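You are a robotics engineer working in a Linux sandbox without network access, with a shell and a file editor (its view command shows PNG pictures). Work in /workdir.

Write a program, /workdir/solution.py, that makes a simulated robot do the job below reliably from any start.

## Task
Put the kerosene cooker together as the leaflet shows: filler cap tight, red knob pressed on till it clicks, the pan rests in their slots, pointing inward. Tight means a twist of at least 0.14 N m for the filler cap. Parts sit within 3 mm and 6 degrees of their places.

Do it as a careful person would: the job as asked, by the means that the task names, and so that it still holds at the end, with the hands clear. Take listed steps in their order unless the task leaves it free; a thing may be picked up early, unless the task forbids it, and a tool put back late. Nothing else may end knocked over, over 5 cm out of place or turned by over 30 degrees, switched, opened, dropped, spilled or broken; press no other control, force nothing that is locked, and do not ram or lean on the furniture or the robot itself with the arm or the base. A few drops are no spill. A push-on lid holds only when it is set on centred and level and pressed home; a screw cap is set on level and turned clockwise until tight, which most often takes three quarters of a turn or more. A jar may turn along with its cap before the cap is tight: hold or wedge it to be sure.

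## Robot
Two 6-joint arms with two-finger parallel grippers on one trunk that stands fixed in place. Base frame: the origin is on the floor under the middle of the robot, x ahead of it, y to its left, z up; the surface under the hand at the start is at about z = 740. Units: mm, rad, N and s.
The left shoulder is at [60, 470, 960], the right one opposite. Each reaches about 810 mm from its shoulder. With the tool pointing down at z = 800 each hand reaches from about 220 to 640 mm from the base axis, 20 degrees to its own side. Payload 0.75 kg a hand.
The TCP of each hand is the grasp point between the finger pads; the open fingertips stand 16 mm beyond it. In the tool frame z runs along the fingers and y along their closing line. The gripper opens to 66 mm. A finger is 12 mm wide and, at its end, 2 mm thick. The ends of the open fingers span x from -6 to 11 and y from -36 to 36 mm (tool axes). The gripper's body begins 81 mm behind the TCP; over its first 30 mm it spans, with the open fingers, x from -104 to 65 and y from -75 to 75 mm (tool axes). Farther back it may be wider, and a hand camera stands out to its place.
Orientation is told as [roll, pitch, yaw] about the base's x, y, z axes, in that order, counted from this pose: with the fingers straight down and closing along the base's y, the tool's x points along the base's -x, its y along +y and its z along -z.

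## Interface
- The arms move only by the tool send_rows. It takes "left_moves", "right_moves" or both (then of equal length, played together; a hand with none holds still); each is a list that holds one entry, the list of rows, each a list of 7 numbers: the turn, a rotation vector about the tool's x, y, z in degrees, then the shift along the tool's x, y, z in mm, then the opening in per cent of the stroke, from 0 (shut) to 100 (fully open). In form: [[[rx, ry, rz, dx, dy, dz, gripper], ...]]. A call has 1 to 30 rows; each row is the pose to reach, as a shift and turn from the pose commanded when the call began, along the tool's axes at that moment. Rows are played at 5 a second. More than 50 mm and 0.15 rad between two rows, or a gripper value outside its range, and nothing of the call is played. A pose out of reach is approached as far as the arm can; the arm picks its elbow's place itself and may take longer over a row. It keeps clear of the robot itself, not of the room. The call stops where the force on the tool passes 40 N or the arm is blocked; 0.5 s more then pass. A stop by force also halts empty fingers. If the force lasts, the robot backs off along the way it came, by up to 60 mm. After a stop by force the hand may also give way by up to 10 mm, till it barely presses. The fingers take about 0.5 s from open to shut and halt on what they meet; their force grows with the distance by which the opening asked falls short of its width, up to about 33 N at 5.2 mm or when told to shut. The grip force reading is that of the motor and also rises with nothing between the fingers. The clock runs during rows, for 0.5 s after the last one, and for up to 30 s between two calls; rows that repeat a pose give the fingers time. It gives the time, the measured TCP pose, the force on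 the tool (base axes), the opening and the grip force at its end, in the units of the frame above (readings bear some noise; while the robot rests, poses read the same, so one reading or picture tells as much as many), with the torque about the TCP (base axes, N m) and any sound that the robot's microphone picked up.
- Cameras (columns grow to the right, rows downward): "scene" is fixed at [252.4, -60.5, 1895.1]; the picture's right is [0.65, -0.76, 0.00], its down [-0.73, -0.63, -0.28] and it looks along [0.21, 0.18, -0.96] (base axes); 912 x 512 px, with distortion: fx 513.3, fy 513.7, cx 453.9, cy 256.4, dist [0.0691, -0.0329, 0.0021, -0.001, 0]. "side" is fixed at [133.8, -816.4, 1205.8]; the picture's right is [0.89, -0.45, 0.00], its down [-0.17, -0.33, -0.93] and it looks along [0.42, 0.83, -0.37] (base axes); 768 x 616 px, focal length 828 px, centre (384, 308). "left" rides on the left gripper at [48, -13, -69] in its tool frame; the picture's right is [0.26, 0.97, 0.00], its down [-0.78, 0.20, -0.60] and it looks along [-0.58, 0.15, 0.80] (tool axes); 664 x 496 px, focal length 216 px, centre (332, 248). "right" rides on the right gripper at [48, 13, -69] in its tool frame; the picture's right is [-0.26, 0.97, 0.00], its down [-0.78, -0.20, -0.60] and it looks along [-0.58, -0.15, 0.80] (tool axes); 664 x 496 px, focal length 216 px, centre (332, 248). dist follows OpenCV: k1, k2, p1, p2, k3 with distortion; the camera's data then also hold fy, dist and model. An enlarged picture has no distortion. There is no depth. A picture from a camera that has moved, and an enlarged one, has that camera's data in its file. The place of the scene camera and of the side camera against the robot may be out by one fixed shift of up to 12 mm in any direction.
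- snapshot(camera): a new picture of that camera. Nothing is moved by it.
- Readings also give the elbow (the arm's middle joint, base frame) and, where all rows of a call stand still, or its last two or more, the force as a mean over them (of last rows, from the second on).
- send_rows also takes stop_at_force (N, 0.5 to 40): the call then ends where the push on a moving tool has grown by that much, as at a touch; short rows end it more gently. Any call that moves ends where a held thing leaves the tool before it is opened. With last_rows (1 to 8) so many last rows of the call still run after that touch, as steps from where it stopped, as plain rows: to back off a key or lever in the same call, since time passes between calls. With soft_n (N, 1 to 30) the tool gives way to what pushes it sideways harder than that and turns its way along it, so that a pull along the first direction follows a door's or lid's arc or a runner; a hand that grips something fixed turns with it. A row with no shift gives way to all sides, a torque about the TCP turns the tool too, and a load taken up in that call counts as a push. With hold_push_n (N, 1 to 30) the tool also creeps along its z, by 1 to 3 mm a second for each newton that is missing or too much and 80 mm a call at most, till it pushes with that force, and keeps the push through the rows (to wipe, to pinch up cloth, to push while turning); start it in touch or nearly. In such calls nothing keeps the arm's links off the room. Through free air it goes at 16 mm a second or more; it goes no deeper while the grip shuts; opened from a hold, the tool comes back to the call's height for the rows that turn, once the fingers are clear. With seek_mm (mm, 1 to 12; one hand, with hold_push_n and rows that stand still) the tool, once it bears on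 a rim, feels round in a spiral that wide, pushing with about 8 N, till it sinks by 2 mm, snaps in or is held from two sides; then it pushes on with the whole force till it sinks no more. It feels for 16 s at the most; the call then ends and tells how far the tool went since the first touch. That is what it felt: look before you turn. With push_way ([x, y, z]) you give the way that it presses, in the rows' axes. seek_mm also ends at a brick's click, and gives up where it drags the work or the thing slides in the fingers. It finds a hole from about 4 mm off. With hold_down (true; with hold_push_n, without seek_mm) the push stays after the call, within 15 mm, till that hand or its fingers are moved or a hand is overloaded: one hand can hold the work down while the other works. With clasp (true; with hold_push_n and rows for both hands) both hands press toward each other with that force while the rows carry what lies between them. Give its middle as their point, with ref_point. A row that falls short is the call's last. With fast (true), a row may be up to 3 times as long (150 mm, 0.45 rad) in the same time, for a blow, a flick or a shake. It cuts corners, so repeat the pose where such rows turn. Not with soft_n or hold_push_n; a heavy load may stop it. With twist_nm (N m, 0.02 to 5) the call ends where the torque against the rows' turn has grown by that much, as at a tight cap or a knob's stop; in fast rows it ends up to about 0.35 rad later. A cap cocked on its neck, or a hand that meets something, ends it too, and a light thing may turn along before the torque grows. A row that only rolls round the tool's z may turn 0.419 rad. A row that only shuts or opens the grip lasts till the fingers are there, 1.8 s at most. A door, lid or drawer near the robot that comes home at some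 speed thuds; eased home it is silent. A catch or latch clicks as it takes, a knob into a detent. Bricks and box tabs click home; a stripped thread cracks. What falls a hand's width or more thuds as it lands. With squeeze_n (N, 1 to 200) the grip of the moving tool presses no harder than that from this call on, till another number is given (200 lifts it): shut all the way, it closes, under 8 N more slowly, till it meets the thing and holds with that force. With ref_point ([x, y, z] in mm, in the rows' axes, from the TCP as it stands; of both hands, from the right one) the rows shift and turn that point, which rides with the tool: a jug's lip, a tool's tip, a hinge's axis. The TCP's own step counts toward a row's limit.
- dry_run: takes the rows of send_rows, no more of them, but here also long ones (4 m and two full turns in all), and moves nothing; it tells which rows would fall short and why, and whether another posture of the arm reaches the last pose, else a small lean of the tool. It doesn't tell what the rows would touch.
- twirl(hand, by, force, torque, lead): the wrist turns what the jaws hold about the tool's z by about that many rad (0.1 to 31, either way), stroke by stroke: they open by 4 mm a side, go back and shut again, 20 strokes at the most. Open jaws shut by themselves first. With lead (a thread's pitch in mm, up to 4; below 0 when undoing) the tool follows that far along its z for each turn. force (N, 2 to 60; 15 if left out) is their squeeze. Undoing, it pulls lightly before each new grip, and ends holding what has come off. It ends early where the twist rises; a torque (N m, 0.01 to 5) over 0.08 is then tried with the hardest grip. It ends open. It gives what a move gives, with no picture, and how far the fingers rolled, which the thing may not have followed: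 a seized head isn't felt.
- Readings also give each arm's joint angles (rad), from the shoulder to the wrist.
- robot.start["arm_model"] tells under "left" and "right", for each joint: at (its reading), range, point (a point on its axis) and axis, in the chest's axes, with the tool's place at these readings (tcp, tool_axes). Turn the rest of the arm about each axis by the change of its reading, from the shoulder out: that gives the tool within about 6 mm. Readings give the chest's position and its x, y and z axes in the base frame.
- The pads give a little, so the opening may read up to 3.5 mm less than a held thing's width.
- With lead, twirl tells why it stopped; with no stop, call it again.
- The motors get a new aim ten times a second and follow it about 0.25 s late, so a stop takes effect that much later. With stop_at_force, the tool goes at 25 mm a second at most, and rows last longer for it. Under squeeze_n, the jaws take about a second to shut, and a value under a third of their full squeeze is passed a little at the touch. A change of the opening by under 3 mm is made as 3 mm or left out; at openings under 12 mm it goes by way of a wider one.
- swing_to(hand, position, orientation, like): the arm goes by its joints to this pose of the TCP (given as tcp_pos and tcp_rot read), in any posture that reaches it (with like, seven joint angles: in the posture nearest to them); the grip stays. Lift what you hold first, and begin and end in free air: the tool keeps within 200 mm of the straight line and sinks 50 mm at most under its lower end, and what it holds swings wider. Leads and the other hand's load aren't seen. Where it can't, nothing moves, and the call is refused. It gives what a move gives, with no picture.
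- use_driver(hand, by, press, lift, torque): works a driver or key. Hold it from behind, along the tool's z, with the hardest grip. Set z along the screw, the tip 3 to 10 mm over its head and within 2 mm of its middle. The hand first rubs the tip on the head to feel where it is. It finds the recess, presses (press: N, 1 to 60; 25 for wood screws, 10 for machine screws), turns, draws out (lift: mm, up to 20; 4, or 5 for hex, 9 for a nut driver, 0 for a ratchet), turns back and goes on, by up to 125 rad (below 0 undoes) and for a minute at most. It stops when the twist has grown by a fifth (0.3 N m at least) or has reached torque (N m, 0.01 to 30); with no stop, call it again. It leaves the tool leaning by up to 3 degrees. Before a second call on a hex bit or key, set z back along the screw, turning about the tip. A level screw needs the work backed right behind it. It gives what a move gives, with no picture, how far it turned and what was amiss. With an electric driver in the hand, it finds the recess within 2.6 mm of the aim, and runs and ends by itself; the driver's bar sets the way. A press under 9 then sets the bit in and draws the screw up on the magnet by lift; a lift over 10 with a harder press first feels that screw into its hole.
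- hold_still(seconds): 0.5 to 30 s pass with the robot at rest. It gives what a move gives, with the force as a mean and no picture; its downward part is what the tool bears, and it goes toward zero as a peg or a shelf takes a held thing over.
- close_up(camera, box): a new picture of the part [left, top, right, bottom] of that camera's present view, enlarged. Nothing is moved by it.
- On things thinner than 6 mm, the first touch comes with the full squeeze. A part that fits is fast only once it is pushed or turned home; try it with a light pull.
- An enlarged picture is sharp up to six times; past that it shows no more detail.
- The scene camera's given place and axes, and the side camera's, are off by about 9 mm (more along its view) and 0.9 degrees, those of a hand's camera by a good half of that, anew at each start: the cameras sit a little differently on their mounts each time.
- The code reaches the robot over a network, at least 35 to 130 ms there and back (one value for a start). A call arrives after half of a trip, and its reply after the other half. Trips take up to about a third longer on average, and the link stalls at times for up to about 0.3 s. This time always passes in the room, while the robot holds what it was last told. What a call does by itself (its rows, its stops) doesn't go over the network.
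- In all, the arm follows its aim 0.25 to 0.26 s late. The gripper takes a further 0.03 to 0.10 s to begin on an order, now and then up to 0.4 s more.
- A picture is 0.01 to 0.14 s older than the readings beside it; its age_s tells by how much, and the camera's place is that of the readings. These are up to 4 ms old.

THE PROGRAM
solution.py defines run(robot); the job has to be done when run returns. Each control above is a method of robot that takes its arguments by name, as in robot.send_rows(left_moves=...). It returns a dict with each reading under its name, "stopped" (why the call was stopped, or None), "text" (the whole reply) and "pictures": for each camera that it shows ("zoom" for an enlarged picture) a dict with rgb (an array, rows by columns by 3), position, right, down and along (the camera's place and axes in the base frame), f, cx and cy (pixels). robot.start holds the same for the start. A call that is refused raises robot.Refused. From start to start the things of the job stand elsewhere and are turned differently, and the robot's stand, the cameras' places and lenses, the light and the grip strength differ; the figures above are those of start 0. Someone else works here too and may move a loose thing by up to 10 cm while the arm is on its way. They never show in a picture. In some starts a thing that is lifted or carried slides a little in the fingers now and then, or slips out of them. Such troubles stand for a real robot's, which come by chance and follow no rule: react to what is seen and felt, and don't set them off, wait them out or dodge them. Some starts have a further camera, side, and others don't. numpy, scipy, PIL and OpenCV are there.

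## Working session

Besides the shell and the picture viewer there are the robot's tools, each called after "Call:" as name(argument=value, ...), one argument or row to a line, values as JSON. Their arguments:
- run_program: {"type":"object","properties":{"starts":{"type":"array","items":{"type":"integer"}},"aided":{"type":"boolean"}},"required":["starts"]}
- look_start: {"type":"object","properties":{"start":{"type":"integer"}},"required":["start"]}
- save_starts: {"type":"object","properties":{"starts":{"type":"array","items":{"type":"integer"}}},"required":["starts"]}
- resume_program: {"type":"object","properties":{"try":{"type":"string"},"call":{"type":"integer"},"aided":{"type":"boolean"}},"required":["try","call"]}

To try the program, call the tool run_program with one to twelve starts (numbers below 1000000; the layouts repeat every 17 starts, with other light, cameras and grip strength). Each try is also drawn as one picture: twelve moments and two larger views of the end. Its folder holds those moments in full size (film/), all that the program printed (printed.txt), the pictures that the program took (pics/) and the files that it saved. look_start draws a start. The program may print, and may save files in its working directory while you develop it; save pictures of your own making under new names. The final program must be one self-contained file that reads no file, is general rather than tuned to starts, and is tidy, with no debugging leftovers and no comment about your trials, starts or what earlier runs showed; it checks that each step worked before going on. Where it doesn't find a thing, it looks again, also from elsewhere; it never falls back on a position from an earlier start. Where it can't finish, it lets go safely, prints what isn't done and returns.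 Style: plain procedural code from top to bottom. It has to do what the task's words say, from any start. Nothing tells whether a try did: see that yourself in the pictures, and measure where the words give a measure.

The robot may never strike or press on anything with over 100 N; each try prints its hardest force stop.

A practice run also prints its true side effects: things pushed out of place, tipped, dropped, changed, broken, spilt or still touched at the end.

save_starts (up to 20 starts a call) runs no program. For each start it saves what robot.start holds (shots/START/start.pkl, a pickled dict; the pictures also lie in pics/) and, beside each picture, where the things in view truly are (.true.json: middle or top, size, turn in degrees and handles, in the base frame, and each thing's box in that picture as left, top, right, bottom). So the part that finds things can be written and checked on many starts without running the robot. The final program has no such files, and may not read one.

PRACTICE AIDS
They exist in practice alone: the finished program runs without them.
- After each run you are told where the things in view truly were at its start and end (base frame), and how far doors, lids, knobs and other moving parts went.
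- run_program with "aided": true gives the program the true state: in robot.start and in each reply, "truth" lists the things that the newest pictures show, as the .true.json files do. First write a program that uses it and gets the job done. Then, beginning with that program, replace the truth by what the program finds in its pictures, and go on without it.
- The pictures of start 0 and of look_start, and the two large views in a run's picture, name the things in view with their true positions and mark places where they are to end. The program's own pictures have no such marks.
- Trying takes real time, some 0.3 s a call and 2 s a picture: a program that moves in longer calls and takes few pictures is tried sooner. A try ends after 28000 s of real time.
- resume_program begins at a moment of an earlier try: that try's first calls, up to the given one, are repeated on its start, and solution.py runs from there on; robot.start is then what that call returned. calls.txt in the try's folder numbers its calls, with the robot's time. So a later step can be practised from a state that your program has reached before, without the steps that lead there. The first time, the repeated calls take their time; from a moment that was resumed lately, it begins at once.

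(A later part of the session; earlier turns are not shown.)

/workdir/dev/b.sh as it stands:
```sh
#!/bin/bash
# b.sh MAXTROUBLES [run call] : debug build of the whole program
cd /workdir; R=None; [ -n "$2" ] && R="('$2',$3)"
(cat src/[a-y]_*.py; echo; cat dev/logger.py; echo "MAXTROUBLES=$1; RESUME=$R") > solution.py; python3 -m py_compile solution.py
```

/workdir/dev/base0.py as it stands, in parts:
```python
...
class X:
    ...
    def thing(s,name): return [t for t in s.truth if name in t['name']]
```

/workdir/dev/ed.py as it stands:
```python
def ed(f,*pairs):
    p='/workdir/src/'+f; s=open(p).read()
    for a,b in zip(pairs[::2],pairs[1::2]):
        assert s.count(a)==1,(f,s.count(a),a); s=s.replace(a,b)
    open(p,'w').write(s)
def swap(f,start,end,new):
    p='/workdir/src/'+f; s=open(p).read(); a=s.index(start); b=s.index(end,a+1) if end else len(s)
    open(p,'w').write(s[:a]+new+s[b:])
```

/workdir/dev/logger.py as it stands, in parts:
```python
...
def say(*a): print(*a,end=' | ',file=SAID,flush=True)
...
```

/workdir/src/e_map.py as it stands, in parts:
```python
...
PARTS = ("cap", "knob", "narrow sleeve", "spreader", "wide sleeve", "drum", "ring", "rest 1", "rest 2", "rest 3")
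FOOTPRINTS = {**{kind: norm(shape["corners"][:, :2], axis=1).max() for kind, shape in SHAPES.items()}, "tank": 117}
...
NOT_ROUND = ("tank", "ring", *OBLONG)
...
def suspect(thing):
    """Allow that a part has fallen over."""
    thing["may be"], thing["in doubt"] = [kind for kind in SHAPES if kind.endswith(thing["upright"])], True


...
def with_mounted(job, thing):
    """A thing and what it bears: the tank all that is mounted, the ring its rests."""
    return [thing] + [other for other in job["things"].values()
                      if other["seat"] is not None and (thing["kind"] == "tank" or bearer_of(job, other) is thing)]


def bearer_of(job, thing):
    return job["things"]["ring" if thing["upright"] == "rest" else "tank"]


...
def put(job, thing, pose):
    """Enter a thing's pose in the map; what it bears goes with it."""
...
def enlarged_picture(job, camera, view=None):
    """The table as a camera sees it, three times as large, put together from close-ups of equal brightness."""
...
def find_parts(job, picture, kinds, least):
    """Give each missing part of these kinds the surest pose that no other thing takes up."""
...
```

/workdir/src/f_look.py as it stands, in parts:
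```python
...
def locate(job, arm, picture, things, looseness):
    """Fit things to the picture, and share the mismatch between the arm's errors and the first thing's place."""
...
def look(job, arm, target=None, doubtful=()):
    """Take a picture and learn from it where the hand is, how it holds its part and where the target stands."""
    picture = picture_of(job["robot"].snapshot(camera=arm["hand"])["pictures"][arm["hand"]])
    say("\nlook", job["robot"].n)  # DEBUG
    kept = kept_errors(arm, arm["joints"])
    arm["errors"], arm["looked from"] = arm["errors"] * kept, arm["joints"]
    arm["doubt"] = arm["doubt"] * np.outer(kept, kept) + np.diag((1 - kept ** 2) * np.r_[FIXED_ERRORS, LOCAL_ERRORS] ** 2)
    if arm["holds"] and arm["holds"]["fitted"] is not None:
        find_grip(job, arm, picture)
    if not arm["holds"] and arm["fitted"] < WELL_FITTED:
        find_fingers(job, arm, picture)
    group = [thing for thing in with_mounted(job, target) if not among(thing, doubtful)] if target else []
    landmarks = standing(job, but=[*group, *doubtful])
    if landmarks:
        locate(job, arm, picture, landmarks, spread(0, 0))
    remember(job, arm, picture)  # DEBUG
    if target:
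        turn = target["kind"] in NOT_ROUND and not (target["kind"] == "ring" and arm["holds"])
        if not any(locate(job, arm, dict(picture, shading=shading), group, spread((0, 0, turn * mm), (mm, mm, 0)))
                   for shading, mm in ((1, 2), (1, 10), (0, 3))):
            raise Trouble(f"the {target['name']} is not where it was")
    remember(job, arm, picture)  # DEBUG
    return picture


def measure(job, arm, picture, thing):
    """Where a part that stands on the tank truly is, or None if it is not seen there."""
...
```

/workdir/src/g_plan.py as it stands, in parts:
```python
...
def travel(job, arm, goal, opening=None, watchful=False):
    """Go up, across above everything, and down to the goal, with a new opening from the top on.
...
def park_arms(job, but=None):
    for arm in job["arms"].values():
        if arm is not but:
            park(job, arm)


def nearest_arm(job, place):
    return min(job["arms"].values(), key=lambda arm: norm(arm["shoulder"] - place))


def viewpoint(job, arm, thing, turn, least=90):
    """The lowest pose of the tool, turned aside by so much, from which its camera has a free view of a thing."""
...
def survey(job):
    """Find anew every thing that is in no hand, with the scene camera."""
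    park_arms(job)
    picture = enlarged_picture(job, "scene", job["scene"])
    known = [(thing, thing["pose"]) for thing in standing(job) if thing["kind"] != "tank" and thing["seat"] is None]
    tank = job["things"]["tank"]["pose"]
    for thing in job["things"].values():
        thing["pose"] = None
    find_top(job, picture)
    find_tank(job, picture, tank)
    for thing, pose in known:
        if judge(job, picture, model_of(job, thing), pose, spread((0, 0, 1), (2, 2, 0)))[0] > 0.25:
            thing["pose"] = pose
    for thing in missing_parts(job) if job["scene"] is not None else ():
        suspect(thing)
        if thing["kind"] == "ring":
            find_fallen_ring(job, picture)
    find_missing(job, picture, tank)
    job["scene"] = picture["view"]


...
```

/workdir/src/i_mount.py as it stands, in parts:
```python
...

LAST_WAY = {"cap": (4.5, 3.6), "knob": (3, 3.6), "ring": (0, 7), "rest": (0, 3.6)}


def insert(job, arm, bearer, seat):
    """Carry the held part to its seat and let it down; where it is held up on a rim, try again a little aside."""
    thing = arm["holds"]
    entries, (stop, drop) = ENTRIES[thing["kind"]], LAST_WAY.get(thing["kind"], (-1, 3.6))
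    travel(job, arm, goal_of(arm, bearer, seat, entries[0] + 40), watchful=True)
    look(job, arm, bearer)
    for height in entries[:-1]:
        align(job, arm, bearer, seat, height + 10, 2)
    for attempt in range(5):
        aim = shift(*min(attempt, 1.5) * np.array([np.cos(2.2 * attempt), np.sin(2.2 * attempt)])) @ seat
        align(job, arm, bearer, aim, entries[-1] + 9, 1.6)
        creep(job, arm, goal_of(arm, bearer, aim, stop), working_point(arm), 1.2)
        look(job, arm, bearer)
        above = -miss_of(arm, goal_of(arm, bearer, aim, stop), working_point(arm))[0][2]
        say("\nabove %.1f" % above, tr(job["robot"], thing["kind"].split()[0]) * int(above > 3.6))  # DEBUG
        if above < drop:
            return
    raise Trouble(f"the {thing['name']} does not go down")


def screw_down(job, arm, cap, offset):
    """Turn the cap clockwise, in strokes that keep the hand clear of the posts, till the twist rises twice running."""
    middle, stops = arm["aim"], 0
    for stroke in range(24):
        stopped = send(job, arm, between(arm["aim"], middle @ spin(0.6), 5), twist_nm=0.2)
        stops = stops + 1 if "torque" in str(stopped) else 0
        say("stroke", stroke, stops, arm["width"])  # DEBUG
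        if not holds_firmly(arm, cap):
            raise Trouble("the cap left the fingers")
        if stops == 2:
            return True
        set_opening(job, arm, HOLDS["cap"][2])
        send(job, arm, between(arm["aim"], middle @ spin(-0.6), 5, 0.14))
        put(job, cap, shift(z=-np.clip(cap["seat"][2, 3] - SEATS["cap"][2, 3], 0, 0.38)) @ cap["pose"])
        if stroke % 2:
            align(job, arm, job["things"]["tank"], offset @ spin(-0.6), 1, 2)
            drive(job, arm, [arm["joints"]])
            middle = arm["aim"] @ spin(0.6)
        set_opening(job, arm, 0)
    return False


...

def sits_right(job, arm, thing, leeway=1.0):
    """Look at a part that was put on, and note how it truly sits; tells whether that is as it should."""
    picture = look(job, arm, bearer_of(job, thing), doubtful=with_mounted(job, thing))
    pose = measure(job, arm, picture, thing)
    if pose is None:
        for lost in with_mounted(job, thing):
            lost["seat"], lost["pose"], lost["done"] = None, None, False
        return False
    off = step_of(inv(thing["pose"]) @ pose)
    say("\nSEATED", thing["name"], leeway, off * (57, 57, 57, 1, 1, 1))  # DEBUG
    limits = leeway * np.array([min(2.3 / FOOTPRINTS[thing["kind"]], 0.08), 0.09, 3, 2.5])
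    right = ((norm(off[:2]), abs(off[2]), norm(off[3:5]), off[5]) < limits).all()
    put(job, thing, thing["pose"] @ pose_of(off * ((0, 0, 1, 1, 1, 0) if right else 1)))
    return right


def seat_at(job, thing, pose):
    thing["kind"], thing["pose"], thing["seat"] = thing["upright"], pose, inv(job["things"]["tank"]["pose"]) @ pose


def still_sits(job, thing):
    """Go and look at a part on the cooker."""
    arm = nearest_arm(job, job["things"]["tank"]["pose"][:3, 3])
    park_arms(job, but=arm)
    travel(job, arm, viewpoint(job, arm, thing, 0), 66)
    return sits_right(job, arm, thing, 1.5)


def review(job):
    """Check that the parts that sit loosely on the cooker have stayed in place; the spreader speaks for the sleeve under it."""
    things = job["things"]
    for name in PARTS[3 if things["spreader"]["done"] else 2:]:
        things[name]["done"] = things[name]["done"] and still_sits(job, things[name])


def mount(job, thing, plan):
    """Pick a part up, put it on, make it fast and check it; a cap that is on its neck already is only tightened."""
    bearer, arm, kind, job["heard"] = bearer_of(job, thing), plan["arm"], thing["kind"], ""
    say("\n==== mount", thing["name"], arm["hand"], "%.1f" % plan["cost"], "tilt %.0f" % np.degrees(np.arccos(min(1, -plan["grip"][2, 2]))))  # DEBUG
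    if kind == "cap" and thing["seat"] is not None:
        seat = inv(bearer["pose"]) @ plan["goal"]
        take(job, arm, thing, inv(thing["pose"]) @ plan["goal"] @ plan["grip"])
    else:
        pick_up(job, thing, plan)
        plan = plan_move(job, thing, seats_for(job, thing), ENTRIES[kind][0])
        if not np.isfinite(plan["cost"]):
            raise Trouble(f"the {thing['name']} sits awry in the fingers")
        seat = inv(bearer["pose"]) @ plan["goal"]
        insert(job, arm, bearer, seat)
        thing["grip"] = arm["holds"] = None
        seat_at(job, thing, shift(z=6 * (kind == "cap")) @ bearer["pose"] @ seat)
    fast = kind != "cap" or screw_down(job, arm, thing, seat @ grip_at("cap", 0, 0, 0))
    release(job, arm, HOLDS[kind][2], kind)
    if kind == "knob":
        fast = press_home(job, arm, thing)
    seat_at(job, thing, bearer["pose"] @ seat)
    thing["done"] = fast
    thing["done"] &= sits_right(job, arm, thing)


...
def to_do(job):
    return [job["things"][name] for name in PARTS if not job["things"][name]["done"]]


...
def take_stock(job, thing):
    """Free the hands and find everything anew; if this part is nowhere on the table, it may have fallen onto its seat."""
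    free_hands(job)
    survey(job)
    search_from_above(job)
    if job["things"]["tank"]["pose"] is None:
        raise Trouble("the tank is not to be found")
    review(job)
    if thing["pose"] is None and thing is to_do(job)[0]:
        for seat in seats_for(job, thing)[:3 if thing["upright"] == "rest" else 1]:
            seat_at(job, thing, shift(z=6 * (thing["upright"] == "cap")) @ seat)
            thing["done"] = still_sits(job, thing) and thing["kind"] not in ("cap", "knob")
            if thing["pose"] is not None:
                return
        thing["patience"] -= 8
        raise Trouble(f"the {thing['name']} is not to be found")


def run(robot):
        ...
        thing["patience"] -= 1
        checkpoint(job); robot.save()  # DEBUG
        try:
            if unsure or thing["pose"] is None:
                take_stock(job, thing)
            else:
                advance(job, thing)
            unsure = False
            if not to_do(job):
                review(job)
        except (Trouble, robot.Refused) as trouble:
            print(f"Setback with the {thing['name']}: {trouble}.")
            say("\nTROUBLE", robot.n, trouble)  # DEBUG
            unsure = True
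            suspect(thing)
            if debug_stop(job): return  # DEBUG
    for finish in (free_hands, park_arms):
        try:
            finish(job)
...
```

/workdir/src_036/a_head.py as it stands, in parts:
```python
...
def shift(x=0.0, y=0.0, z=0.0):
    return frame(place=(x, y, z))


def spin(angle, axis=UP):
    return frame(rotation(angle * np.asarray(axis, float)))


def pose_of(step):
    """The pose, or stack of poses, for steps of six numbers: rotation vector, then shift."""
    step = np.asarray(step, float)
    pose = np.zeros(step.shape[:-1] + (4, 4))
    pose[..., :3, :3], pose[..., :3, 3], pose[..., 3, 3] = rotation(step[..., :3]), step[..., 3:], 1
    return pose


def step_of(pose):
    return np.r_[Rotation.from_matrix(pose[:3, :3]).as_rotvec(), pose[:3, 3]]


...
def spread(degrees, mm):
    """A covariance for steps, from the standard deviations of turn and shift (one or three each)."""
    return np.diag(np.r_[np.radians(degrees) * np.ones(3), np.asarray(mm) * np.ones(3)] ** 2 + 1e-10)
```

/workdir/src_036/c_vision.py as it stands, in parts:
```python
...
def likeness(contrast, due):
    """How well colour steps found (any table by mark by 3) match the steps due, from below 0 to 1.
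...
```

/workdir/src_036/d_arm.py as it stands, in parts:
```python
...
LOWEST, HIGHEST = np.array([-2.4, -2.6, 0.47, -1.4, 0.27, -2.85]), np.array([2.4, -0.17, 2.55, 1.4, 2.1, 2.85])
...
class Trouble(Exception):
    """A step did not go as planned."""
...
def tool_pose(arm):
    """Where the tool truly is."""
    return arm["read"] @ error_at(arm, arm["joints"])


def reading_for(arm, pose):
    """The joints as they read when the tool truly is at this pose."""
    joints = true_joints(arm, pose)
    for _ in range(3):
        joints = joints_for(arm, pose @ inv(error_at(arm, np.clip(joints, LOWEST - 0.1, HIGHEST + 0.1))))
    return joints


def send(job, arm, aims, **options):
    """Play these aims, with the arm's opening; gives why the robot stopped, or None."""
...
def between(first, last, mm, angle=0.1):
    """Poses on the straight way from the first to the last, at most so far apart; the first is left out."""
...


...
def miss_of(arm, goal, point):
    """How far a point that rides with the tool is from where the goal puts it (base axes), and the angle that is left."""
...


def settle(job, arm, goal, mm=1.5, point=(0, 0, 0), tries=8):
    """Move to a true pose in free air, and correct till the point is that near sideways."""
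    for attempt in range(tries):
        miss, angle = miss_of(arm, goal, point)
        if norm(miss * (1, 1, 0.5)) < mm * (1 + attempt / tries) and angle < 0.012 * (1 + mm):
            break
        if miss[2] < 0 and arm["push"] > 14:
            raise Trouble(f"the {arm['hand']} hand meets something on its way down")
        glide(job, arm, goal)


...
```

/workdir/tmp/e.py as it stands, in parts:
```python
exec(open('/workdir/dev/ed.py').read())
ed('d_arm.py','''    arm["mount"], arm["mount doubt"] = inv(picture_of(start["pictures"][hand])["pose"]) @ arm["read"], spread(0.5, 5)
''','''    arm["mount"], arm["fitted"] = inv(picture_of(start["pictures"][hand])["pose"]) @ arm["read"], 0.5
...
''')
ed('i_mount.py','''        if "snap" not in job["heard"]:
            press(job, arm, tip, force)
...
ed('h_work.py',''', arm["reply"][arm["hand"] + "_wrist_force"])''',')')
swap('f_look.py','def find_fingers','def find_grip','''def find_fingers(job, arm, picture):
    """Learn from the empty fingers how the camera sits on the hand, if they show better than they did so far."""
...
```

```bash
cd /workdir; cp -r src src_039; cat dev/ed.py; cat > tmp/e40.py <<'EOF'
exec(open('/workdir/dev/ed.py').read())
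ed('i_mount.py',
'''LAST_WAY = {"cap": (4.5, 3.6), "knob": (3, 3.6), "ring": (0, 7), "rest": (0, 3.6)}
''','''LAST_WAY = {"cap": (4.5, 3.6), "knob": (3, 3.6), "ring": (0, 7), "rest": (0, 3.6)}
ASIDE = ((0, 0), (1.8, 0), (-1.6, 0), (0, 1.5), (0, -1.5))
''',
'''    for attempt in range(5):
        aim = shift(*min(attempt, 1.5) * np.array([np.cos(2.2 * attempt), np.sin(2.2 * attempt)])) @ seat
''','''    for back, side in ASIDE:
        aim = shift(*(inv(bearer["pose"]) @ tool_pose(arm))[:2, :2] @ (back + 0.9 * (thing["kind"] == "knob"), side)) @ seat
''',
'''    middle, stops = arm["aim"], 0
    for stroke in range(24):
        stopped = send(job, arm, between(arm["aim"], middle @ spin(0.6), 5), twist_nm=0.2)
''','''    middle, stops = arm["aim"], 0
    back, forth = np.clip((-0.6, 0.6), LOWEST[5] - 0.05 - arm["joints"][5], HIGHEST[5] + 0.1 - arm["joints"][5])
    for stroke in range(32):
        stopped = send(job, arm, between(arm["aim"], middle @ spin(forth), 5), twist_nm=0.2)
''',
'''middle @ spin(-0.6), 5, 0.14))''','''middle @ spin(back), 5, 0.14))''',
'''0, 0.38)) @ cap["pose"])''','''0, (forth - back) / np.pi)) @ cap["pose"])''',
'''offset @ spin(-0.6), 1, 2)''','''offset @ spin(back), 1, 2)''',
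'''middle = arm["aim"] @ spin(0.6)''','''middle = arm["aim"] @ spin(-back)''')
swap('i_mount.py','def sits_right(','def seat_at(','''def check_seat(job, arm, thing, leeway):
    """Look at a part that was put on; gives whether it sits as it should, and its step from there, or None if it is not seen."""
    picture = look(job, arm, bearer_of(job, thing), doubtful=with_mounted(job, thing))
    pose = measure(job, arm, picture, thing)
    if pose is None or pose[2, 3] < thing["pose"][2, 3] - 8:
        return False, None
    off = step_of(inv(thing["pose"]) @ pose)
    say("\\nSEATED", thing["name"], leeway, off * (57, 57, 57, 1, 1, 1))  # DEBUG
    limits = leeway * np.array([min(2.3 / FOOTPRINTS[thing["kind"]], 0.08), 0.09, 3, 2.5])
    return ((norm(off[:2]), abs(off[2]), norm(off[3:5]), off[5]) < limits).all(), off


def note_seat(job, thing, right, off):
    """Enter such a finding in the map; tells whether the part sits right."""
    if off is None:
        for lost in with_mounted(job, thing):
            lost["seat"], lost["pose"], lost["done"] = None, None, False
    else:
        put(job, thing, thing["pose"] @ pose_of(off * ((0, 0, 1, 1, 1, 0) if right else 1)))
    return right


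''')
swap('i_mount.py','def still_sits(','def mount(','''def still_sits(job, thing):
    """Go and look at a part on the cooker; a bad finding is dropped if two further views both speak against it."""
    arm, findings = nearest_arm(job, job["things"]["tank"]["pose"][:3, 3]), []
    park_arms(job, but=arm)
    for turn in (0, -0.75, 0.75):
        travel(job, arm, viewpoint(job, arm, thing, turn), 66)
        findings.append(check_seat(job, arm, thing, 1.5))
        if 2 * sum(right for right, _ in findings) != len(findings) and (turn or findings[0][0]):
            break
    return note_seat(job, thing, *findings[-1])


def review(job):
    """Check that the parts that sit loosely on the cooker have stayed in place, but for those that later ones enclose."""
    things = job["things"]
    for name in PARTS[6 if things["ring"]["done"] else 3 if things["spreader"]["done"] else 2:]:
        things[name]["done"] = things[name]["done"] and still_sits(job, things[name])


''')
ed('i_mount.py','''    thing["done"] &= sits_right(job, arm, thing)''','''    thing["done"] &= note_seat(job, thing, *check_seat(job, arm, thing, 1))''',
'''    """Free the hands and find everything anew; if this part is nowhere on the table, it may have fallen onto its seat."""''',
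'''    """Free the hands and find everything anew.

    If this part is not seen on the table, it may have fallen onto its seat; failing that, follow up even a faint likeness.
    """''',
'''        thing["patience"] -= 8
        raise Trouble(f"the {thing['name']} is not to be found")
''','''        park_arms(job)
        suspect(thing)
        find_parts(job, enlarged_picture(job, "scene", job["scene"]), thing["may be"], 0.02)
        thing["patience"] -= 3 if thing["pose"] is not None else 8
        if thing["pose"] is None:
            raise Trouble(f"the {thing['name']} is not to be found")
''')
ed('d_arm.py','''    for attempt in range(tries):
        miss, angle = miss_of(arm, goal, point)
''','''    joints = reading_for(arm, goal)
    if ((joints < LOWEST - 0.17) | (joints > HIGHEST + 0.1)).any():
        raise Trouble(f"the {arm['hand']} hand cannot reach its place")
    for attempt in range(tries):
        miss, angle = miss_of(arm, goal, point)
''')
ed('f_look.py','''        turn = target["kind"] in NOT_ROUND and not (target["kind"] == "ring" and arm["holds"])
        if not any(locate(job, arm, dict(picture, shading=shading), group, spread((0, 0, turn * mm), (mm, mm, 0)))
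                   for shading, mm in ((1, 2), (1, 10), (0, 3))):
            raise''','''        turn, place = target["kind"] in NOT_ROUND and not (target["kind"] == "ring" and arm["holds"]), target["pose"][:3, 3]
        found = any(locate(job, arm, dict(picture, shading=shading), group, spread((0, 0, turn * mm), (mm, mm, 0)))
                    for shading, mm in ((1, 2), (1, 10), (0, 3)))
        if not found or norm(target["pose"][:3, 3] - place) > 15:
            raise''')
EOF
python3 tmp/e40.py; dev/b.sh 7; diff -r src_039 src | head -150
```

```text
def ed(f,*pairs):
    p='/workdir/src/'+f; s=open(p).read()
    for a,b in zip(pairs[::2],pairs[1::2]):
        assert s.count(a)==1,(f,s.count(a),a); s=s.replace(a,b)
    open(p,'w').write(s)
def swap(f,start,end,new):
    p='/workdir/src/'+f; s=open(p).read(); a=s.index(start); b=s.index(end,a+1) if end else len(s)
    open(p,'w').write(s[:a]+new+s[b:])
diff -r src_039/d_arm.py src/d_arm.py
157a158,160
>     joints = reading_for(arm, goal)
>     if ((joints < LOWEST - 0.17) | (joints > HIGHEST + 0.1)).any():
>         raise Trouble(f"the {arm['hand']} hand cannot reach its place")
diff -r src_039/f_look.py src/f_look.py
87,89c87,90
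<         turn = target["kind"] in NOT_ROUND and not (target["kind"] == "ring" and arm["holds"])
<         if not any(locate(job, arm, dict(picture, shading=shading), group, spread((0, 0, turn * mm), (mm, mm, 0)))
<                    for shading, mm in ((1, 2), (1, 10), (0, 3))):
---
>         turn, place = target["kind"] in NOT_ROUND and not (target["kind"] == "ring" and arm["holds"]), target["pose"][:3, 3]
>         found = any(locate(job, arm, dict(picture, shading=shading), group, spread((0, 0, turn * mm), (mm, mm, 0)))
>                     for shading, mm in ((1, 2), (1, 10), (0, 3)))
>         if not found or norm(target["pose"][:3, 3] - place) > 15:
diff -r src_039/i_mount.py src/i_mount.py
4a5
> ASIDE = ((0, 0), (1.8, 0), (-1.6, 0), (0, 1.5), (0, -1.5))
15,16c16,17
<     for attempt in range(5):
<         aim = shift(*min(attempt, 1.5) * np.array([np.cos(2.2 * attempt), np.sin(2.2 * attempt)])) @ seat
---
>     for back, side in ASIDE:
>         aim = shift(*(inv(bearer["pose"]) @ tool_pose(arm))[:2, :2] @ (back + 0.9 * (thing["kind"] == "knob"), side)) @ seat
30,31c31,33
<     for stroke in range(24):
<         stopped = send(job, arm, between(arm["aim"], middle @ spin(0.6), 5), twist_nm=0.2)
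---
>     back, forth = np.clip((-0.6, 0.6), LOWEST[5] - 0.05 - arm["joints"][5], HIGHEST[5] + 0.1 - arm["joints"][5])
>     for stroke in range(32):
>         stopped = send(job, arm, between(arm["aim"], middle @ spin(forth), 5), twist_nm=0.2)
39,40c41,42
<         send(job, arm, between(arm["aim"], middle @ spin(-0.6), 5, 0.14))
<         put(job, cap, shift(z=-np.clip(cap["seat"][2, 3] - SEATS["cap"][2, 3], 0, 0.38)) @ cap["pose"])
---
>         send(job, arm, between(arm["aim"], middle @ spin(back), 5, 0.14))
>         put(job, cap, shift(z=-np.clip(cap["seat"][2, 3] - SEATS["cap"][2, 3], 0, (forth - back) / np.pi)) @ cap["pose"])
42c44
<             align(job, arm, job["things"]["tank"], offset @ spin(-0.6), 1, 2)
---
>             align(job, arm, job["things"]["tank"], offset @ spin(back), 1, 2)
44c46
<             middle = arm["aim"] @ spin(0.6)
---
>             middle = arm["aim"] @ spin(-back)
67,68c69,70
< def sits_right(job, arm, thing, leeway=1.0):
<     """Look at a part that was put on, and note how it truly sits; tells whether that is as it should."""
---
> def check_seat(job, arm, thing, leeway):
>     """Look at a part that was put on; gives whether it sits as it should, and its step from there, or None if it is not seen."""
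71,74c73,74
<     if pose is None:
<         for lost in with_mounted(job, thing):
<             lost["seat"], lost["pose"], lost["done"] = None, None, False
<         return False
---
>     if pose is None or pose[2, 3] < thing["pose"][2, 3] - 8:
>         return False, None
78,79c78,87
<     right = ((norm(off[:2]), abs(off[2]), norm(off[3:5]), off[5]) < limits).all()
<     put(job, thing, thing["pose"] @ pose_of(off * ((0, 0, 1, 1, 1, 0) if right else 1)))
---
>     return ((norm(off[:2]), abs(off[2]), norm(off[3:5]), off[5]) < limits).all(), off
> 
> 
> def note_seat(job, thing, right, off):
>     """Enter such a finding in the map; tells whether the part sits right."""
>     if off is None:
>         for lost in with_mounted(job, thing):
>             lost["seat"], lost["pose"], lost["done"] = None, None, False
>     else:
>         put(job, thing, thing["pose"] @ pose_of(off * ((0, 0, 1, 1, 1, 0) if right else 1)))
88,89c96,97
<     """Go and look at a part on the cooker."""
<     arm = nearest_arm(job, job["things"]["tank"]["pose"][:3, 3])
---
>     """Go and look at a part on the cooker; a bad finding is dropped if two further views both speak against it."""
>     arm, findings = nearest_arm(job, job["things"]["tank"]["pose"][:3, 3]), []
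91,92c99,104
<     travel(job, arm, viewpoint(job, arm, thing, 0), 66)
<     return sits_right(job, arm, thing, 1.5)
---
>     for turn in (0, -0.75, 0.75):
>         travel(job, arm, viewpoint(job, arm, thing, turn), 66)
>         findings.append(check_seat(job, arm, thing, 1.5))
>         if 2 * sum(right for right, _ in findings) != len(findings) and (turn or findings[0][0]):
>             break
>     return note_seat(job, thing, *findings[-1])
96c108
<     """Check that the parts that sit loosely on the cooker have stayed in place; the spreader speaks for the sleeve under it."""
---
>     """Check that the parts that sit loosely on the cooker have stayed in place, but for those that later ones enclose."""
98c110
<     for name in PARTS[3 if things["spreader"]["done"] else 2:]:
---
>     for name in PARTS[6 if things["ring"]["done"] else 3 if things["spreader"]["done"] else 2:]:
124c136
<     thing["done"] &= sits_right(job, arm, thing)
---
>     thing["done"] &= note_seat(job, thing, *check_seat(job, arm, thing, 1))
189c201,204
<     """Free the hands and find everything anew; if this part is nowhere on the table, it may have fallen onto its seat."""
---
>     """Free the hands and find everything anew.
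> 
>     If this part is not seen on the table, it may have fallen onto its seat; failing that, follow up even a faint likeness.
>     """
202,203c217,222
<         thing["patience"] -= 8
<         raise Trouble(f"the {thing['name']} is not to be found")
---
>         park_arms(job)
>         suspect(thing)
>         find_parts(job, enlarged_picture(job, "scene", job["scene"]), thing["may be"], 0.02)
>         thing["patience"] -= 3 if thing["pose"] is not None else 8
>         if thing["pose"] is None:
>             raise Trouble(f"the {thing['name']} is not to be found")
```

```bash
cd /workdir; cat > tmp/e40b.py <<'EOF'
exec(open('/workdir/dev/ed.py').read())
ed('i_mount.py','''        if 2 * sum(right for right, _ in findings) != len(findings) and (turn or findings[0][0]):
            break
''','''        if findings[-1][0] == (turn == 0):
            return note_seat(job, thing, *findings[0])
''','''            if not to_do(job):
                review(job)
''','''            if thing["done"] and (thing["kind"] == "drum" or not to_do(job)):
                review(job)
''')
EOF
python3 tmp/e40b.py; dev/b.sh 7
```

```text
(no output)
```

Call:
run_program(
  starts=[83,85,86,87,88,89,90,91,92,93,94,95],
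  aided=true,
)

```text
start 83: the program ran to its end; ended at 807 s after 669 calls; force stops 0; side effects: none; picture: runs/040_start83/film.png
truly, at the start (base frame, mm): kerosene cooker tank middle [423.0, -32.0, 829.0], turned -88.0 degrees; narrow flame sleeve middle [410.0, -480.0, 777.0], turned -166.0 degrees; flame spreader middle [281.0, -307.0, 752.0], turned -54.0 degrees; wide flame sleeve middle [599.0, -83.0, 775.0], turned -5.0 degrees; heat drum middle [497.0, -309.0, 780.0], turned -62.0 degrees; cooker top ring middle [541.0, 239.0, 749.0], turned -105.0 degrees; pan rest middle [379.0, 190.0, 757.0], turned -148.0 degrees; pan rest middle [261.0, 96.0, 757.0], turned 114.0 degrees; pan rest middle [311.0, 346.0, 757.0], turned 15.0 degrees; filler cap middle [366.0, -289.0, 749.0], turned -179.0 degrees; wick lever knob middle [577.0, -159.0, 751.0], turned -5.0 degrees
truly, at the end (base frame, mm): kerosene cooker tank middle [356.0, 37.0, 828.0], turned -45.0 degrees; narrow flame sleeve middle [347.0, 47.0, 856.0], turned -76.0 degrees; flame spreader middle [347.0, 47.0, 899.0], turned -100.0 degrees; wide flame sleeve middle [347.0, 47.0, 854.0], turned 22.0 degrees; heat drum middle [347.0, 47.0, 859.0], turned -19.0 degrees; cooker top ring middle [347.0, 47.0, 914.0], turned -163.0 degrees; pan rest middle [406.0, 33.0, 926.0], turned -13.0 degrees; pan rest middle [307.0, 4.0, 926.0], turned -134.0 degrees; pan rest middle [330.0, 103.0, 926.0], turned 106.0 degrees; filler cap middle [284.0, -16.0, 821.0], turned -56.0 degrees; wick lever knob middle [442.0, -47.0, 813.0], turned 71.0 degrees

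start 85: the program ran to its end; ended at 1204 s after 960 calls; force stops 0; side effects: none; picture: runs/040_start85/film.png
truly, at the start (base frame, mm): kerosene cooker tank middle [543.0, 134.0, 829.0], turned -13.0 degrees; narrow flame sleeve middle [411.0, -340.0, 777.0], turned -26.0 degrees; flame spreader middle [727.0, -225.0, 752.0], turned -47.0 degrees; wide flame sleeve middle [490.0, -57.0, 775.0], turned -86.0 degrees; heat drum middle [643.0, -96.0, 780.0], turned -105.0 degrees; cooker top ring middle [567.0, 431.0, 749.0], turned 104.0 degrees; pan rest middle [377.0, 454.0, 757.0], turned 131.0 degrees; pan rest middle [330.0, 83.0, 757.0], turned -164.0 degrees; pan rest middle [308.0, 182.0, 757.0], turned -25.0 degrees; filler cap middle [596.0, -240.0, 749.0], turned -21.0 degrees; wick lever knob middle [386.0, -156.0, 751.0], turned -19.0 degrees; red rice dough middle [485.0, -1025.0, 769.0], turned -90.0 degrees; steel dough disc middle [485.0, -1025.0, 742.0], turned 0.0 degrees
truly, at the end (base frame, mm): kerosene cooker tank middle [372.0, 56.0, 828.0], turned -2.0 degrees; narrow flame sleeve middle [357.0, 56.0, 856.0], turned 57.0 degrees; flame spreader middle [356.0, 56.0, 899.0], turned -95.0 degrees; wide flame sleeve middle [357.0, 56.0, 854.0], turned -129.0 degrees; heat drum middle [357.0, 56.0, 859.0], turned 97.0 degrees; cooker top ring middle [358.0, 56.0, 914.0], turned -1.0 degrees; pan rest middle [357.0, -4.0, 926.0], turned -91.0 degrees; pan rest middle [411.0, 85.0, 926.0], turned 28.0 degrees; pan rest middle [309.0, 86.0, 926.0], turned 149.0 degrees; filler cap middle [355.0, -31.0, 821.0], turned -52.0 degrees; wick lever knob middle [493.0, 53.0, 813.0], turned 144.0 degrees
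Setback with the rest 3: the rest 3 slides in the fingers.

start 86: the program ran to its end; ended at 873 s after 768 calls; force stops 0; side effects: none; picture: runs/040_start86/film.png
truly, at the start (base frame, mm): kerosene cooker tank middle [419.0, -10.0, 829.0], turned 180.0 degrees; narrow flame sleeve middle [428.0, -298.0, 777.0], turned 51.0 degrees; flame spreader middle [534.0, -333.0, 752.0], turned -63.0 degrees; wide flame sleeve middle [645.0, -157.0, 775.0], turned 174.0 degrees; heat drum middle [689.0, -344.0, 780.0], turned 98.0 degrees; cooker top ring middle [537.0, 225.0, 749.0], turned -89.0 degrees; pan rest middle [349.0, 207.0, 757.0], turned -50.0 degrees; pan rest middle [433.0, 407.0, 757.0], turned -140.0 degrees; pan rest middle [399.0, 295.0, 757.0], turned 121.0 degrees; filler cap middle [489.0, -214.0, 749.0], turned 28.0 degrees; wick lever knob middle [350.0, -221.0, 751.0], turned -79.0 degrees
truly, at the end (base frame, mm): kerosene cooker tank middle [378.0, 25.0, 828.0], turned -128.0 degrees; narrow flame sleeve middle [388.0, 36.0, 856.0], turned -30.0 degrees; flame spreader middle [388.0, 35.0, 899.0], turned -10.0 degrees; wide flame sleeve middle [388.0, 36.0, 854.0], turned -163.0 degrees; heat drum middle [388.0, 35.0, 859.0], turned 123.0 degrees; cooker top ring middle [388.0, 36.0, 914.0], turned -10.0 degrees; pan rest middle [342.0, 75.0, 926.0], turned 141.0 degrees; pan rest middle [444.0, 57.0, 926.0], turned 21.0 degrees; pan rest middle [378.0, -23.0, 926.0], turned -99.0 degrees; filler cap middle [318.0, 91.0, 821.0], turned 23.0 degrees; wick lever knob middle [304.0, -70.0, 813.0], turned -88.0 degrees

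start 87: the program ran to its end; ended at 945 s after 857 calls; force stops 0; side effects: none; picture: runs/040_start87/film.png
truly, at the start (base frame, mm): kerosene cooker tank middle [589.0, -80.0, 829.0], turned -99.0 degrees; narrow flame sleeve middle [358.0, -175.0, 777.0], turned -80.0 degrees; flame spreader middle [534.0, -314.0, 752.0], turned -152.0 degrees; wide flame sleeve middle [589.0, -397.0, 775.0], turned -160.0 degrees; heat drum middle [658.0, -515.0, 780.0], turned -156.0 degrees; cooker top ring middle [588.0, 298.0, 749.0], turned 88.0 degrees; pan rest middle [456.0, 108.0, 757.0], turned 138.0 degrees; pan rest middle [376.0, 206.0, 757.0], turned 101.0 degrees; pan rest middle [435.0, 282.0, 757.0], turned 99.0 degrees; filler cap middle [360.0, -277.0, 749.0], turned 148.0 degrees; wick lever knob middle [645.0, -298.0, 751.0], turned 44.0 degrees
truly, at the end (base frame, mm): kerosene cooker tank middle [392.0, 88.0, 828.0], turned -137.0 degrees; narrow flame sleeve middle [402.0, 98.0, 856.0], turned -139.0 degrees; flame spreader middle [401.0, 97.0, 899.0], turned 161.0 degrees; wide flame sleeve middle [402.0, 98.0, 854.0], turned -115.0 degrees; heat drum middle [402.0, 98.0, 859.0], turned -128.0 degrees; cooker top ring middle [403.0, 98.0, 914.0], turned 103.0 degrees; pan rest middle [363.0, 140.0, 926.0], turned 132.0 degrees; pan rest middle [460.0, 111.0, 926.0], turned 13.0 degrees; pan rest middle [386.0, 42.0, 926.0], turned -107.0 degrees; filler cap middle [342.0, 163.0, 821.0], turned 103.0 degrees; wick lever knob middle [303.0, 6.0, 813.0], turned 41.0 degrees
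Setback with the narrow sleeve: the narrow sleeve is not where it was.

start 88: the program ran to its end; ended at 1201 s after 1012 calls; force stops 0; side effects: none; picture: runs/040_start88/film.png
truly, at the start (base frame, mm): kerosene cooker tank middle [485.0, -58.0, 829.0], turned -79.0 degrees; narrow flame sleeve middle [354.0, -252.0, 777.0], turned -172.0 degrees; flame spreader middle [371.0, -374.0, 752.0], turned 170.0 degrees; wide flame sleeve middle [475.0, -436.0, 775.0], turned 162.0 degrees; heat drum middle [495.0, -310.0, 780.0], turned 77.0 degrees; cooker top ring middle [595.0, 270.0, 749.0], turned -91.0 degrees; pan rest middle [298.0, 170.0, 757.0], turned -120.0 degrees; pan rest middle [397.0, 246.0, 757.0], turned -91.0 degrees; pan rest middle [469.0, 213.0, 757.0], turned -91.0 degrees; filler cap middle [666.0, -364.0, 749.0], turned -85.0 degrees; wick lever knob middle [657.0, -172.0, 751.0], turned 86.0 degrees
truly, at the end (base frame, mm): kerosene cooker tank middle [348.0, -20.0, 828.0], turned -127.0 degrees; narrow flame sleeve middle [357.0, -9.0, 856.0], turned 167.0 degrees; flame spreader middle [357.0, -10.0, 899.0], turned -137.0 degrees; wide flame sleeve middle [357.0, -9.0, 854.0], turned 124.0 degrees; heat drum middle [357.0, -9.0, 859.0], turned 41.0 degrees; cooker top ring middle [357.0, -8.0, 914.0], turned -127.0 degrees; pan rest middle [310.0, 28.0, 926.0], turned 143.0 degrees; pan rest middle [349.0, -66.0, 926.0], turned -97.0 degrees; pan rest middle [411.0, 15.0, 926.0], turned 23.0 degrees; filler cap middle [287.0, 45.0, 821.0], turned 106.0 degrees; wick lever knob middle [275.0, -116.0, 813.0], turned 62.0 degrees
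Setback with the cap: the tank is not where it was.
Setback with the cap: the right arm stopped: stopped in row 2 (right hand): the held thing left the tool; the commanded pose is now the measured one.
Setback with the rest 3: the left arm stopped: stopped in row 4 (left hand): the held thing left the tool; the commanded pose is now the measured one.

start 89: the program ran to its end; ended at 857 s after 699 calls; force stops 0; side effects: none; picture: runs/040_start89/film.png
truly, at the start (base frame, mm): kerosene cooker tank middle [472.0, 67.0, 829.0], turned -90.0 degrees; narrow flame sleeve middle [349.0, -278.0, 777.0], turned -19.0 degrees; flame spreader middle [454.0, -404.0, 752.0], turned 65.0 degrees; wide flame sleeve middle [391.0, -152.0, 775.0], turned 63.0 degrees; heat drum middle [591.0, -249.0, 780.0], turned -157.0 degrees; cooker top ring middle [557.0, 395.0, 749.0], turned 32.0 degrees; pan rest middle [381.0, 247.0, 757.0], turned 56.0 degrees; pan rest middle [301.0, 215.0, 757.0], turned -117.0 degrees; pan rest middle [376.0, 443.0, 757.0], turned 61.0 degrees; filler cap middle [627.0, -384.0, 749.0], turned 103.0 degrees; wick lever knob middle [295.0, -126.0, 751.0], turned 177.0 degrees
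truly, at the end (base frame, mm): kerosene cooker tank middle [340.0, -3.0, 828.0], turned -98.0 degrees; narrow flame sleeve middle [343.0, 11.0, 856.0], turned 2.0 degrees; flame spreader middle [342.0, 10.0, 899.0], turned 41.0 degrees; wide flame sleeve middle [342.0, 11.0, 854.0], turned 37.0 degrees; heat drum middle [342.0, 11.0, 859.0], turned 135.0 degrees; cooker top ring middle [343.0, 11.0, 914.0], turned 23.0 degrees; pan rest middle [366.0, -44.0, 926.0], turned -67.0 degrees; pan rest middle [379.0, 57.0, 926.0], turned 52.0 degrees; pan rest middle [285.0, 18.0, 926.0], turned 173.0 degrees; wick lever knob middle [323.0, -122.0, 813.0], turned -71.0 degrees

start 90: the program ran to its end; ended at 870 s after 755 calls; force stops 0; side effects: none; picture: runs/040_start90/film.png
truly, at the start (base frame, mm): kerosene cooker tank middle [546.0, 23.0, 829.0], turned -85.0 degrees; narrow flame sleeve middle [389.0, -278.0, 777.0], turned -77.0 degrees; flame spreader middle [581.0, -359.0, 752.0], turned -12.0 degrees; wide flame sleeve middle [326.0, 4.0, 775.0], turned 166.0 degrees; heat drum middle [628.0, -191.0, 780.0], turned 3.0 degrees; cooker top ring middle [508.0, 410.0, 749.0], turned -113.0 degrees; pan rest middle [588.0, 229.0, 757.0], turned 153.0 degrees; pan rest middle [318.0, 175.0, 757.0], turned 118.0 degrees; pan rest middle [344.0, 380.0, 757.0], turned -52.0 degrees; filler cap middle [370.0, -195.0, 749.0], turned -148.0 degrees; wick lever knob middle [564.0, -298.0, 751.0], turned 23.0 degrees
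truly, at the end (base frame, mm): kerosene cooker tank middle [372.0, 36.0, 828.0], turned -94.0 degrees; narrow flame sleeve middle [373.0, 50.0, 856.0], turned -66.0 degrees; flame spreader middle [373.0, 49.0, 899.0], turned -4.0 degrees; wide flame sleeve middle [373.0, 50.0, 854.0], turned -168.0 degrees; heat drum middle [374.0, 50.0, 859.0], turned -22.0 degrees; cooker top ring middle [373.0, 51.0, 914.0], turned -93.0 degrees; pan rest middle [313.0, 54.0, 926.0], turned 177.0 degrees; pan rest middle [406.0, 101.0, 926.0], turned 57.0 degrees; pan rest middle [400.0, -2.0, 926.0], turned -62.0 degrees; filler cap middle [285.0, 56.0, 821.0], turned -137.0 degrees; wick lever knob middle [365.0, -84.0, 813.0], turned 21.0 degrees
Setback with the drum: the right arm stopped: stopped in row 4 (right hand): the held thing left the tool; the commanded pose is now the measured one.

start 91: the program ran to its end; ended at 1187 s after 996 calls; force stops 0; side effects: none; picture: runs/040_start91/film.png
truly, at the start (base frame, mm): kerosene cooker tank middle [421.0, -82.0, 829.0], turned 88.0 degrees; narrow flame sleeve middle [709.0, -133.0, 777.0], turned 76.0 degrees; flame spreader middle [624.0, -251.0, 752.0], turned 89.0 degrees; wide flame sleeve middle [566.0, -498.0, 775.0], turned 82.0 degrees; heat drum middle [505.0, -327.0, 780.0], turned 5.0 degrees; cooker top ring middle [534.0, 265.0, 749.0], turned -39.0 degrees; pan rest middle [315.0, 196.0, 757.0], turned 71.0 degrees; pan rest middle [382.0, 93.0, 757.0], turned 147.0 degrees; pan rest middle [354.0, 416.0, 757.0], turned 13.0 degrees; filler cap middle [339.0, -321.0, 749.0], turned -173.0 degrees; wick lever knob middle [613.0, -330.0, 751.0], turned 39.0 degrees
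truly, at the end (base frame, mm): kerosene cooker tank middle [355.0, 67.0, 828.0], turned 108.0 degrees; narrow flame sleeve middle [360.0, 53.0, 856.0], turned -12.0 degrees; flame spreader middle [359.0, 52.0, 899.0], turned -89.0 degrees; wide flame sleeve middle [359.0, 53.0, 854.0], turned 145.0 degrees; heat drum middle [359.0, 52.0, 859.0], turned 22.0 degrees; cooker top ring middle [360.0, 54.0, 914.0], turned -12.0 degrees; pan rest middle [415.0, 72.0, 926.0], turned 18.0 degrees; pan rest middle [317.0, 92.0, 926.0], turned 139.0 degrees; pan rest middle [348.0, -4.0, 926.0], turned -101.0 degrees; filler cap middle [443.0, 80.0, 821.0], turned -112.0 degrees; wick lever knob middle [318.0, 182.0, 813.0], turned 73.0 degrees
Setback with the rest 3: the rest 3 does not go down.
Setback with the rest 3: the rest 3 is not where it seemed to be.

start 92: the program ran to its end; ended at 833 s after 726 calls; force stops 0; side effects: none; picture: runs/040_start92/film.png
truly, at the start (base frame, mm): kerosene cooker tank middle [486.0, -67.0, 829.0], turned -89.0 degrees; narrow flame sleeve middle [759.0, -264.0, 777.0], turned -142.0 degrees; flame spreader middle [648.0, -388.0, 752.0], turned 80.0 degrees; wide flame sleeve middle [420.0, -257.0, 775.0], turned -107.0 degrees; heat drum middle [497.0, -454.0, 780.0], turned -26.0 degrees; cooker top ring middle [569.0, 235.0, 749.0], turned -22.0 degrees; pan rest middle [419.0, 157.0, 757.0], turned -94.0 degrees; pan rest middle [339.0, 132.0, 757.0], turned -46.0 degrees; pan rest middle [362.0, 371.0, 757.0], turned 140.0 degrees; filler cap middle [515.0, -241.0, 749.0], turned -10.0 degrees; wick lever knob middle [295.0, -202.0, 751.0], turned -179.0 degrees
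truly, at the end (base frame, mm): kerosene cooker tank middle [389.0, 51.0, 828.0], turned -74.0 degrees; narrow flame sleeve middle [386.0, 65.0, 856.0], turned -128.0 degrees; flame spreader middle [385.0, 65.0, 899.0], turned 155.0 degrees; wide flame sleeve middle [386.0, 65.0, 854.0], turned -123.0 degrees; heat drum middle [386.0, 65.0, 859.0], turned 76.0 degrees; cooker top ring middle [386.0, 65.0, 914.0], turned -74.0 degrees; pan rest middle [427.0, 24.0, 926.0], turned -44.0 degrees; pan rest middle [330.0, 48.0, 926.0], turned -164.0 degrees; pan rest middle [400.0, 122.0, 926.0], turned 76.0 degrees; filler cap middle [300.0, 41.0, 821.0], turned 5.0 degrees; wick lever knob middle [422.0, -64.0, 813.0], turned -118.0 degrees

start 93: the program ran to its end; ended at 1125 s after 882 calls; force stops 0; side effects: none; picture: runs/040_start93/film.png
truly, at the start (base frame, mm): kerosene cooker tank middle [465.0, -121.0, 829.0], turned -179.0 degrees; narrow flame sleeve middle [431.0, -350.0, 777.0], turned 142.0 degrees; flame spreader middle [562.0, -330.0, 752.0], turned 164.0 degrees; wide flame sleeve middle [681.0, -224.0, 775.0], turned 161.0 degrees; heat drum middle [557.0, -511.0, 780.0], turned -104.0 degrees; cooker top ring middle [577.0, 213.0, 749.0], turned 125.0 degrees; pan rest middle [349.0, 72.0, 757.0], turned 116.0 degrees; pan rest middle [335.0, 214.0, 757.0], turned 127.0 degrees; pan rest middle [318.0, 325.0, 757.0], turned -18.0 degrees; filler cap middle [413.0, -490.0, 749.0], turned -109.0 degrees; wick lever knob middle [363.0, -431.0, 751.0], turned 69.0 degrees
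truly, at the end (base frame, mm): kerosene cooker tank middle [339.0, 84.0, 828.0], turned 110.0 degrees; narrow flame sleeve middle [343.0, 70.0, 856.0], turned 41.0 degrees; flame spreader middle [343.0, 70.0, 899.0], turned 93.0 degrees; wide flame sleeve middle [343.0, 70.0, 854.0], turned 61.0 degrees; heat drum middle [343.0, 70.0, 859.0], turned 155.0 degrees; cooker top ring middle [344.0, 70.0, 914.0], turned 110.0 degrees; pan rest middle [333.0, 12.0, 926.0], turned -101.0 degrees; pan rest middle [299.0, 107.0, 926.0], turned 140.0 degrees; pan rest middle [399.0, 89.0, 926.0], turned 20.0 degrees; filler cap middle [427.0, 100.0, 821.0], turned -161.0 degrees; wick lever knob middle [299.0, 198.0, 813.0], turned -2.0 degrees
Setback with the rest 1: the left hand cannot reach its place.
Setback with the rest 1: the rest 1 is not where it seemed to be.
Setback with the rest 1: the rest 1 is not where it seemed to be.

start 94: the program ran to its end; ended at 1020 s after 781 calls; force stops 0; side effects: none; picture: runs/040_start94/film.png
truly, at the start (base frame, mm): kerosene cooker tank middle [498.0, 18.0, 829.0], turned 180.0 degrees; narrow flame sleeve middle [451.0, -384.0, 777.0], turned 65.0 degrees; flame spreader middle [283.0, -325.0, 752.0], turned 25.0 degrees; wide flame sleeve middle [552.0, -369.0, 775.0], turned -12.0 degrees; heat drum middle [441.0, -233.0, 780.0], turned -52.0 degrees; cooker top ring middle [487.0, 333.0, 749.0], turned -120.0 degrees; pan rest middle [281.0, 302.0, 757.0], turned -23.0 degrees; pan rest middle [318.0, -92.0, 757.0], turned -82.0 degrees; pan rest middle [283.0, 183.0, 757.0], turned 155.0 degrees; filler cap middle [341.0, -232.0, 749.0], turned -176.0 degrees; wick lever knob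 middle [374.0, -365.0, 751.0], turned -138.0 degrees
truly, at the end (base frame, mm): kerosene cooker tank middle [348.0, -10.0, 828.0], turned -89.0 degrees; narrow flame sleeve middle [349.0, 4.0, 856.0], turned 21.0 degrees; flame spreader middle [348.0, 5.0, 899.0], turned -153.0 degrees; wide flame sleeve middle [349.0, 4.0, 854.0], turned 50.0 degrees; heat drum middle [349.0, 4.0, 859.0], turned -81.0 degrees; cooker top ring middle [348.0, 5.0, 914.0], turned 151.0 degrees; pan rest middle [289.0, 3.0, 926.0], turned -179.0 degrees; pan rest middle [379.0, -45.0, 926.0], turned -58.0 degrees; pan rest middle [377.0, 56.0, 926.0], turned 61.0 degrees; filler cap middle [260.0, 3.0, 821.0], turned 126.0 degrees; wick lever knob middle [351.0, -131.0, 813.0], turned -62.0 degrees
Setback with the rest 2: the rest 2 is not seen in the fingers.

start 95: the program ran to its end; ended at 882 s after 712 calls; force stops 0; side effects: none; picture: runs/040_start95/film.png
truly, at the start (base frame, mm): kerosene cooker tank middle [549.0, -51.0, 829.0], turned 6.0 degrees; narrow flame sleeve middle [363.0, -176.0, 777.0], turned -68.0 degrees; flame spreader middle [320.0, -256.0, 752.0], turned 38.0 degrees; wide flame sleeve middle [671.0, -297.0, 775.0], turned 20.0 degrees; heat drum middle [548.0, -284.0, 780.0], turned 59.0 degrees; cooker top ring middle [586.0, 287.0, 749.0], turned -86.0 degrees; pan rest middle [386.0, 299.0, 757.0], turned -55.0 degrees; pan rest middle [306.0, 179.0, 757.0], turned -129.0 degrees; pan rest middle [364.0, 369.0, 757.0], turned 155.0 degrees; filler cap middle [448.0, -298.0, 749.0], turned 8.0 degrees; wick lever knob middle [346.0, -394.0, 751.0], turned 7.0 degrees
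truly, at the end (base frame, mm): kerosene cooker tank middle [360.0, 4.0, 828.0], turned -107.0 degrees; narrow flame sleeve middle [363.0, 18.0, 856.0], turned -130.0 degrees; flame spreader middle [362.0, 18.0, 899.0], turned 21.0 degrees; wide flame sleeve middle [363.0, 18.0, 854.0], turned 21.0 degrees; heat drum middle [363.0, 18.0, 859.0], turned 1.0 degrees; cooker top ring middle [364.0, 18.0, 914.0], turned -106.0 degrees; pan rest middle [308.0, 34.0, 926.0], turned 164.0 degrees; pan rest middle [378.0, -39.0, 926.0], turned -76.0 degrees; pan rest middle [407.0, 58.0, 926.0], turned 43.0 degrees; filler cap middle [280.0, 44.0, 821.0], turned 67.0 degrees; wick lever knob middle [324.0, -111.0, 813.0], turned 66.0 degrees
```

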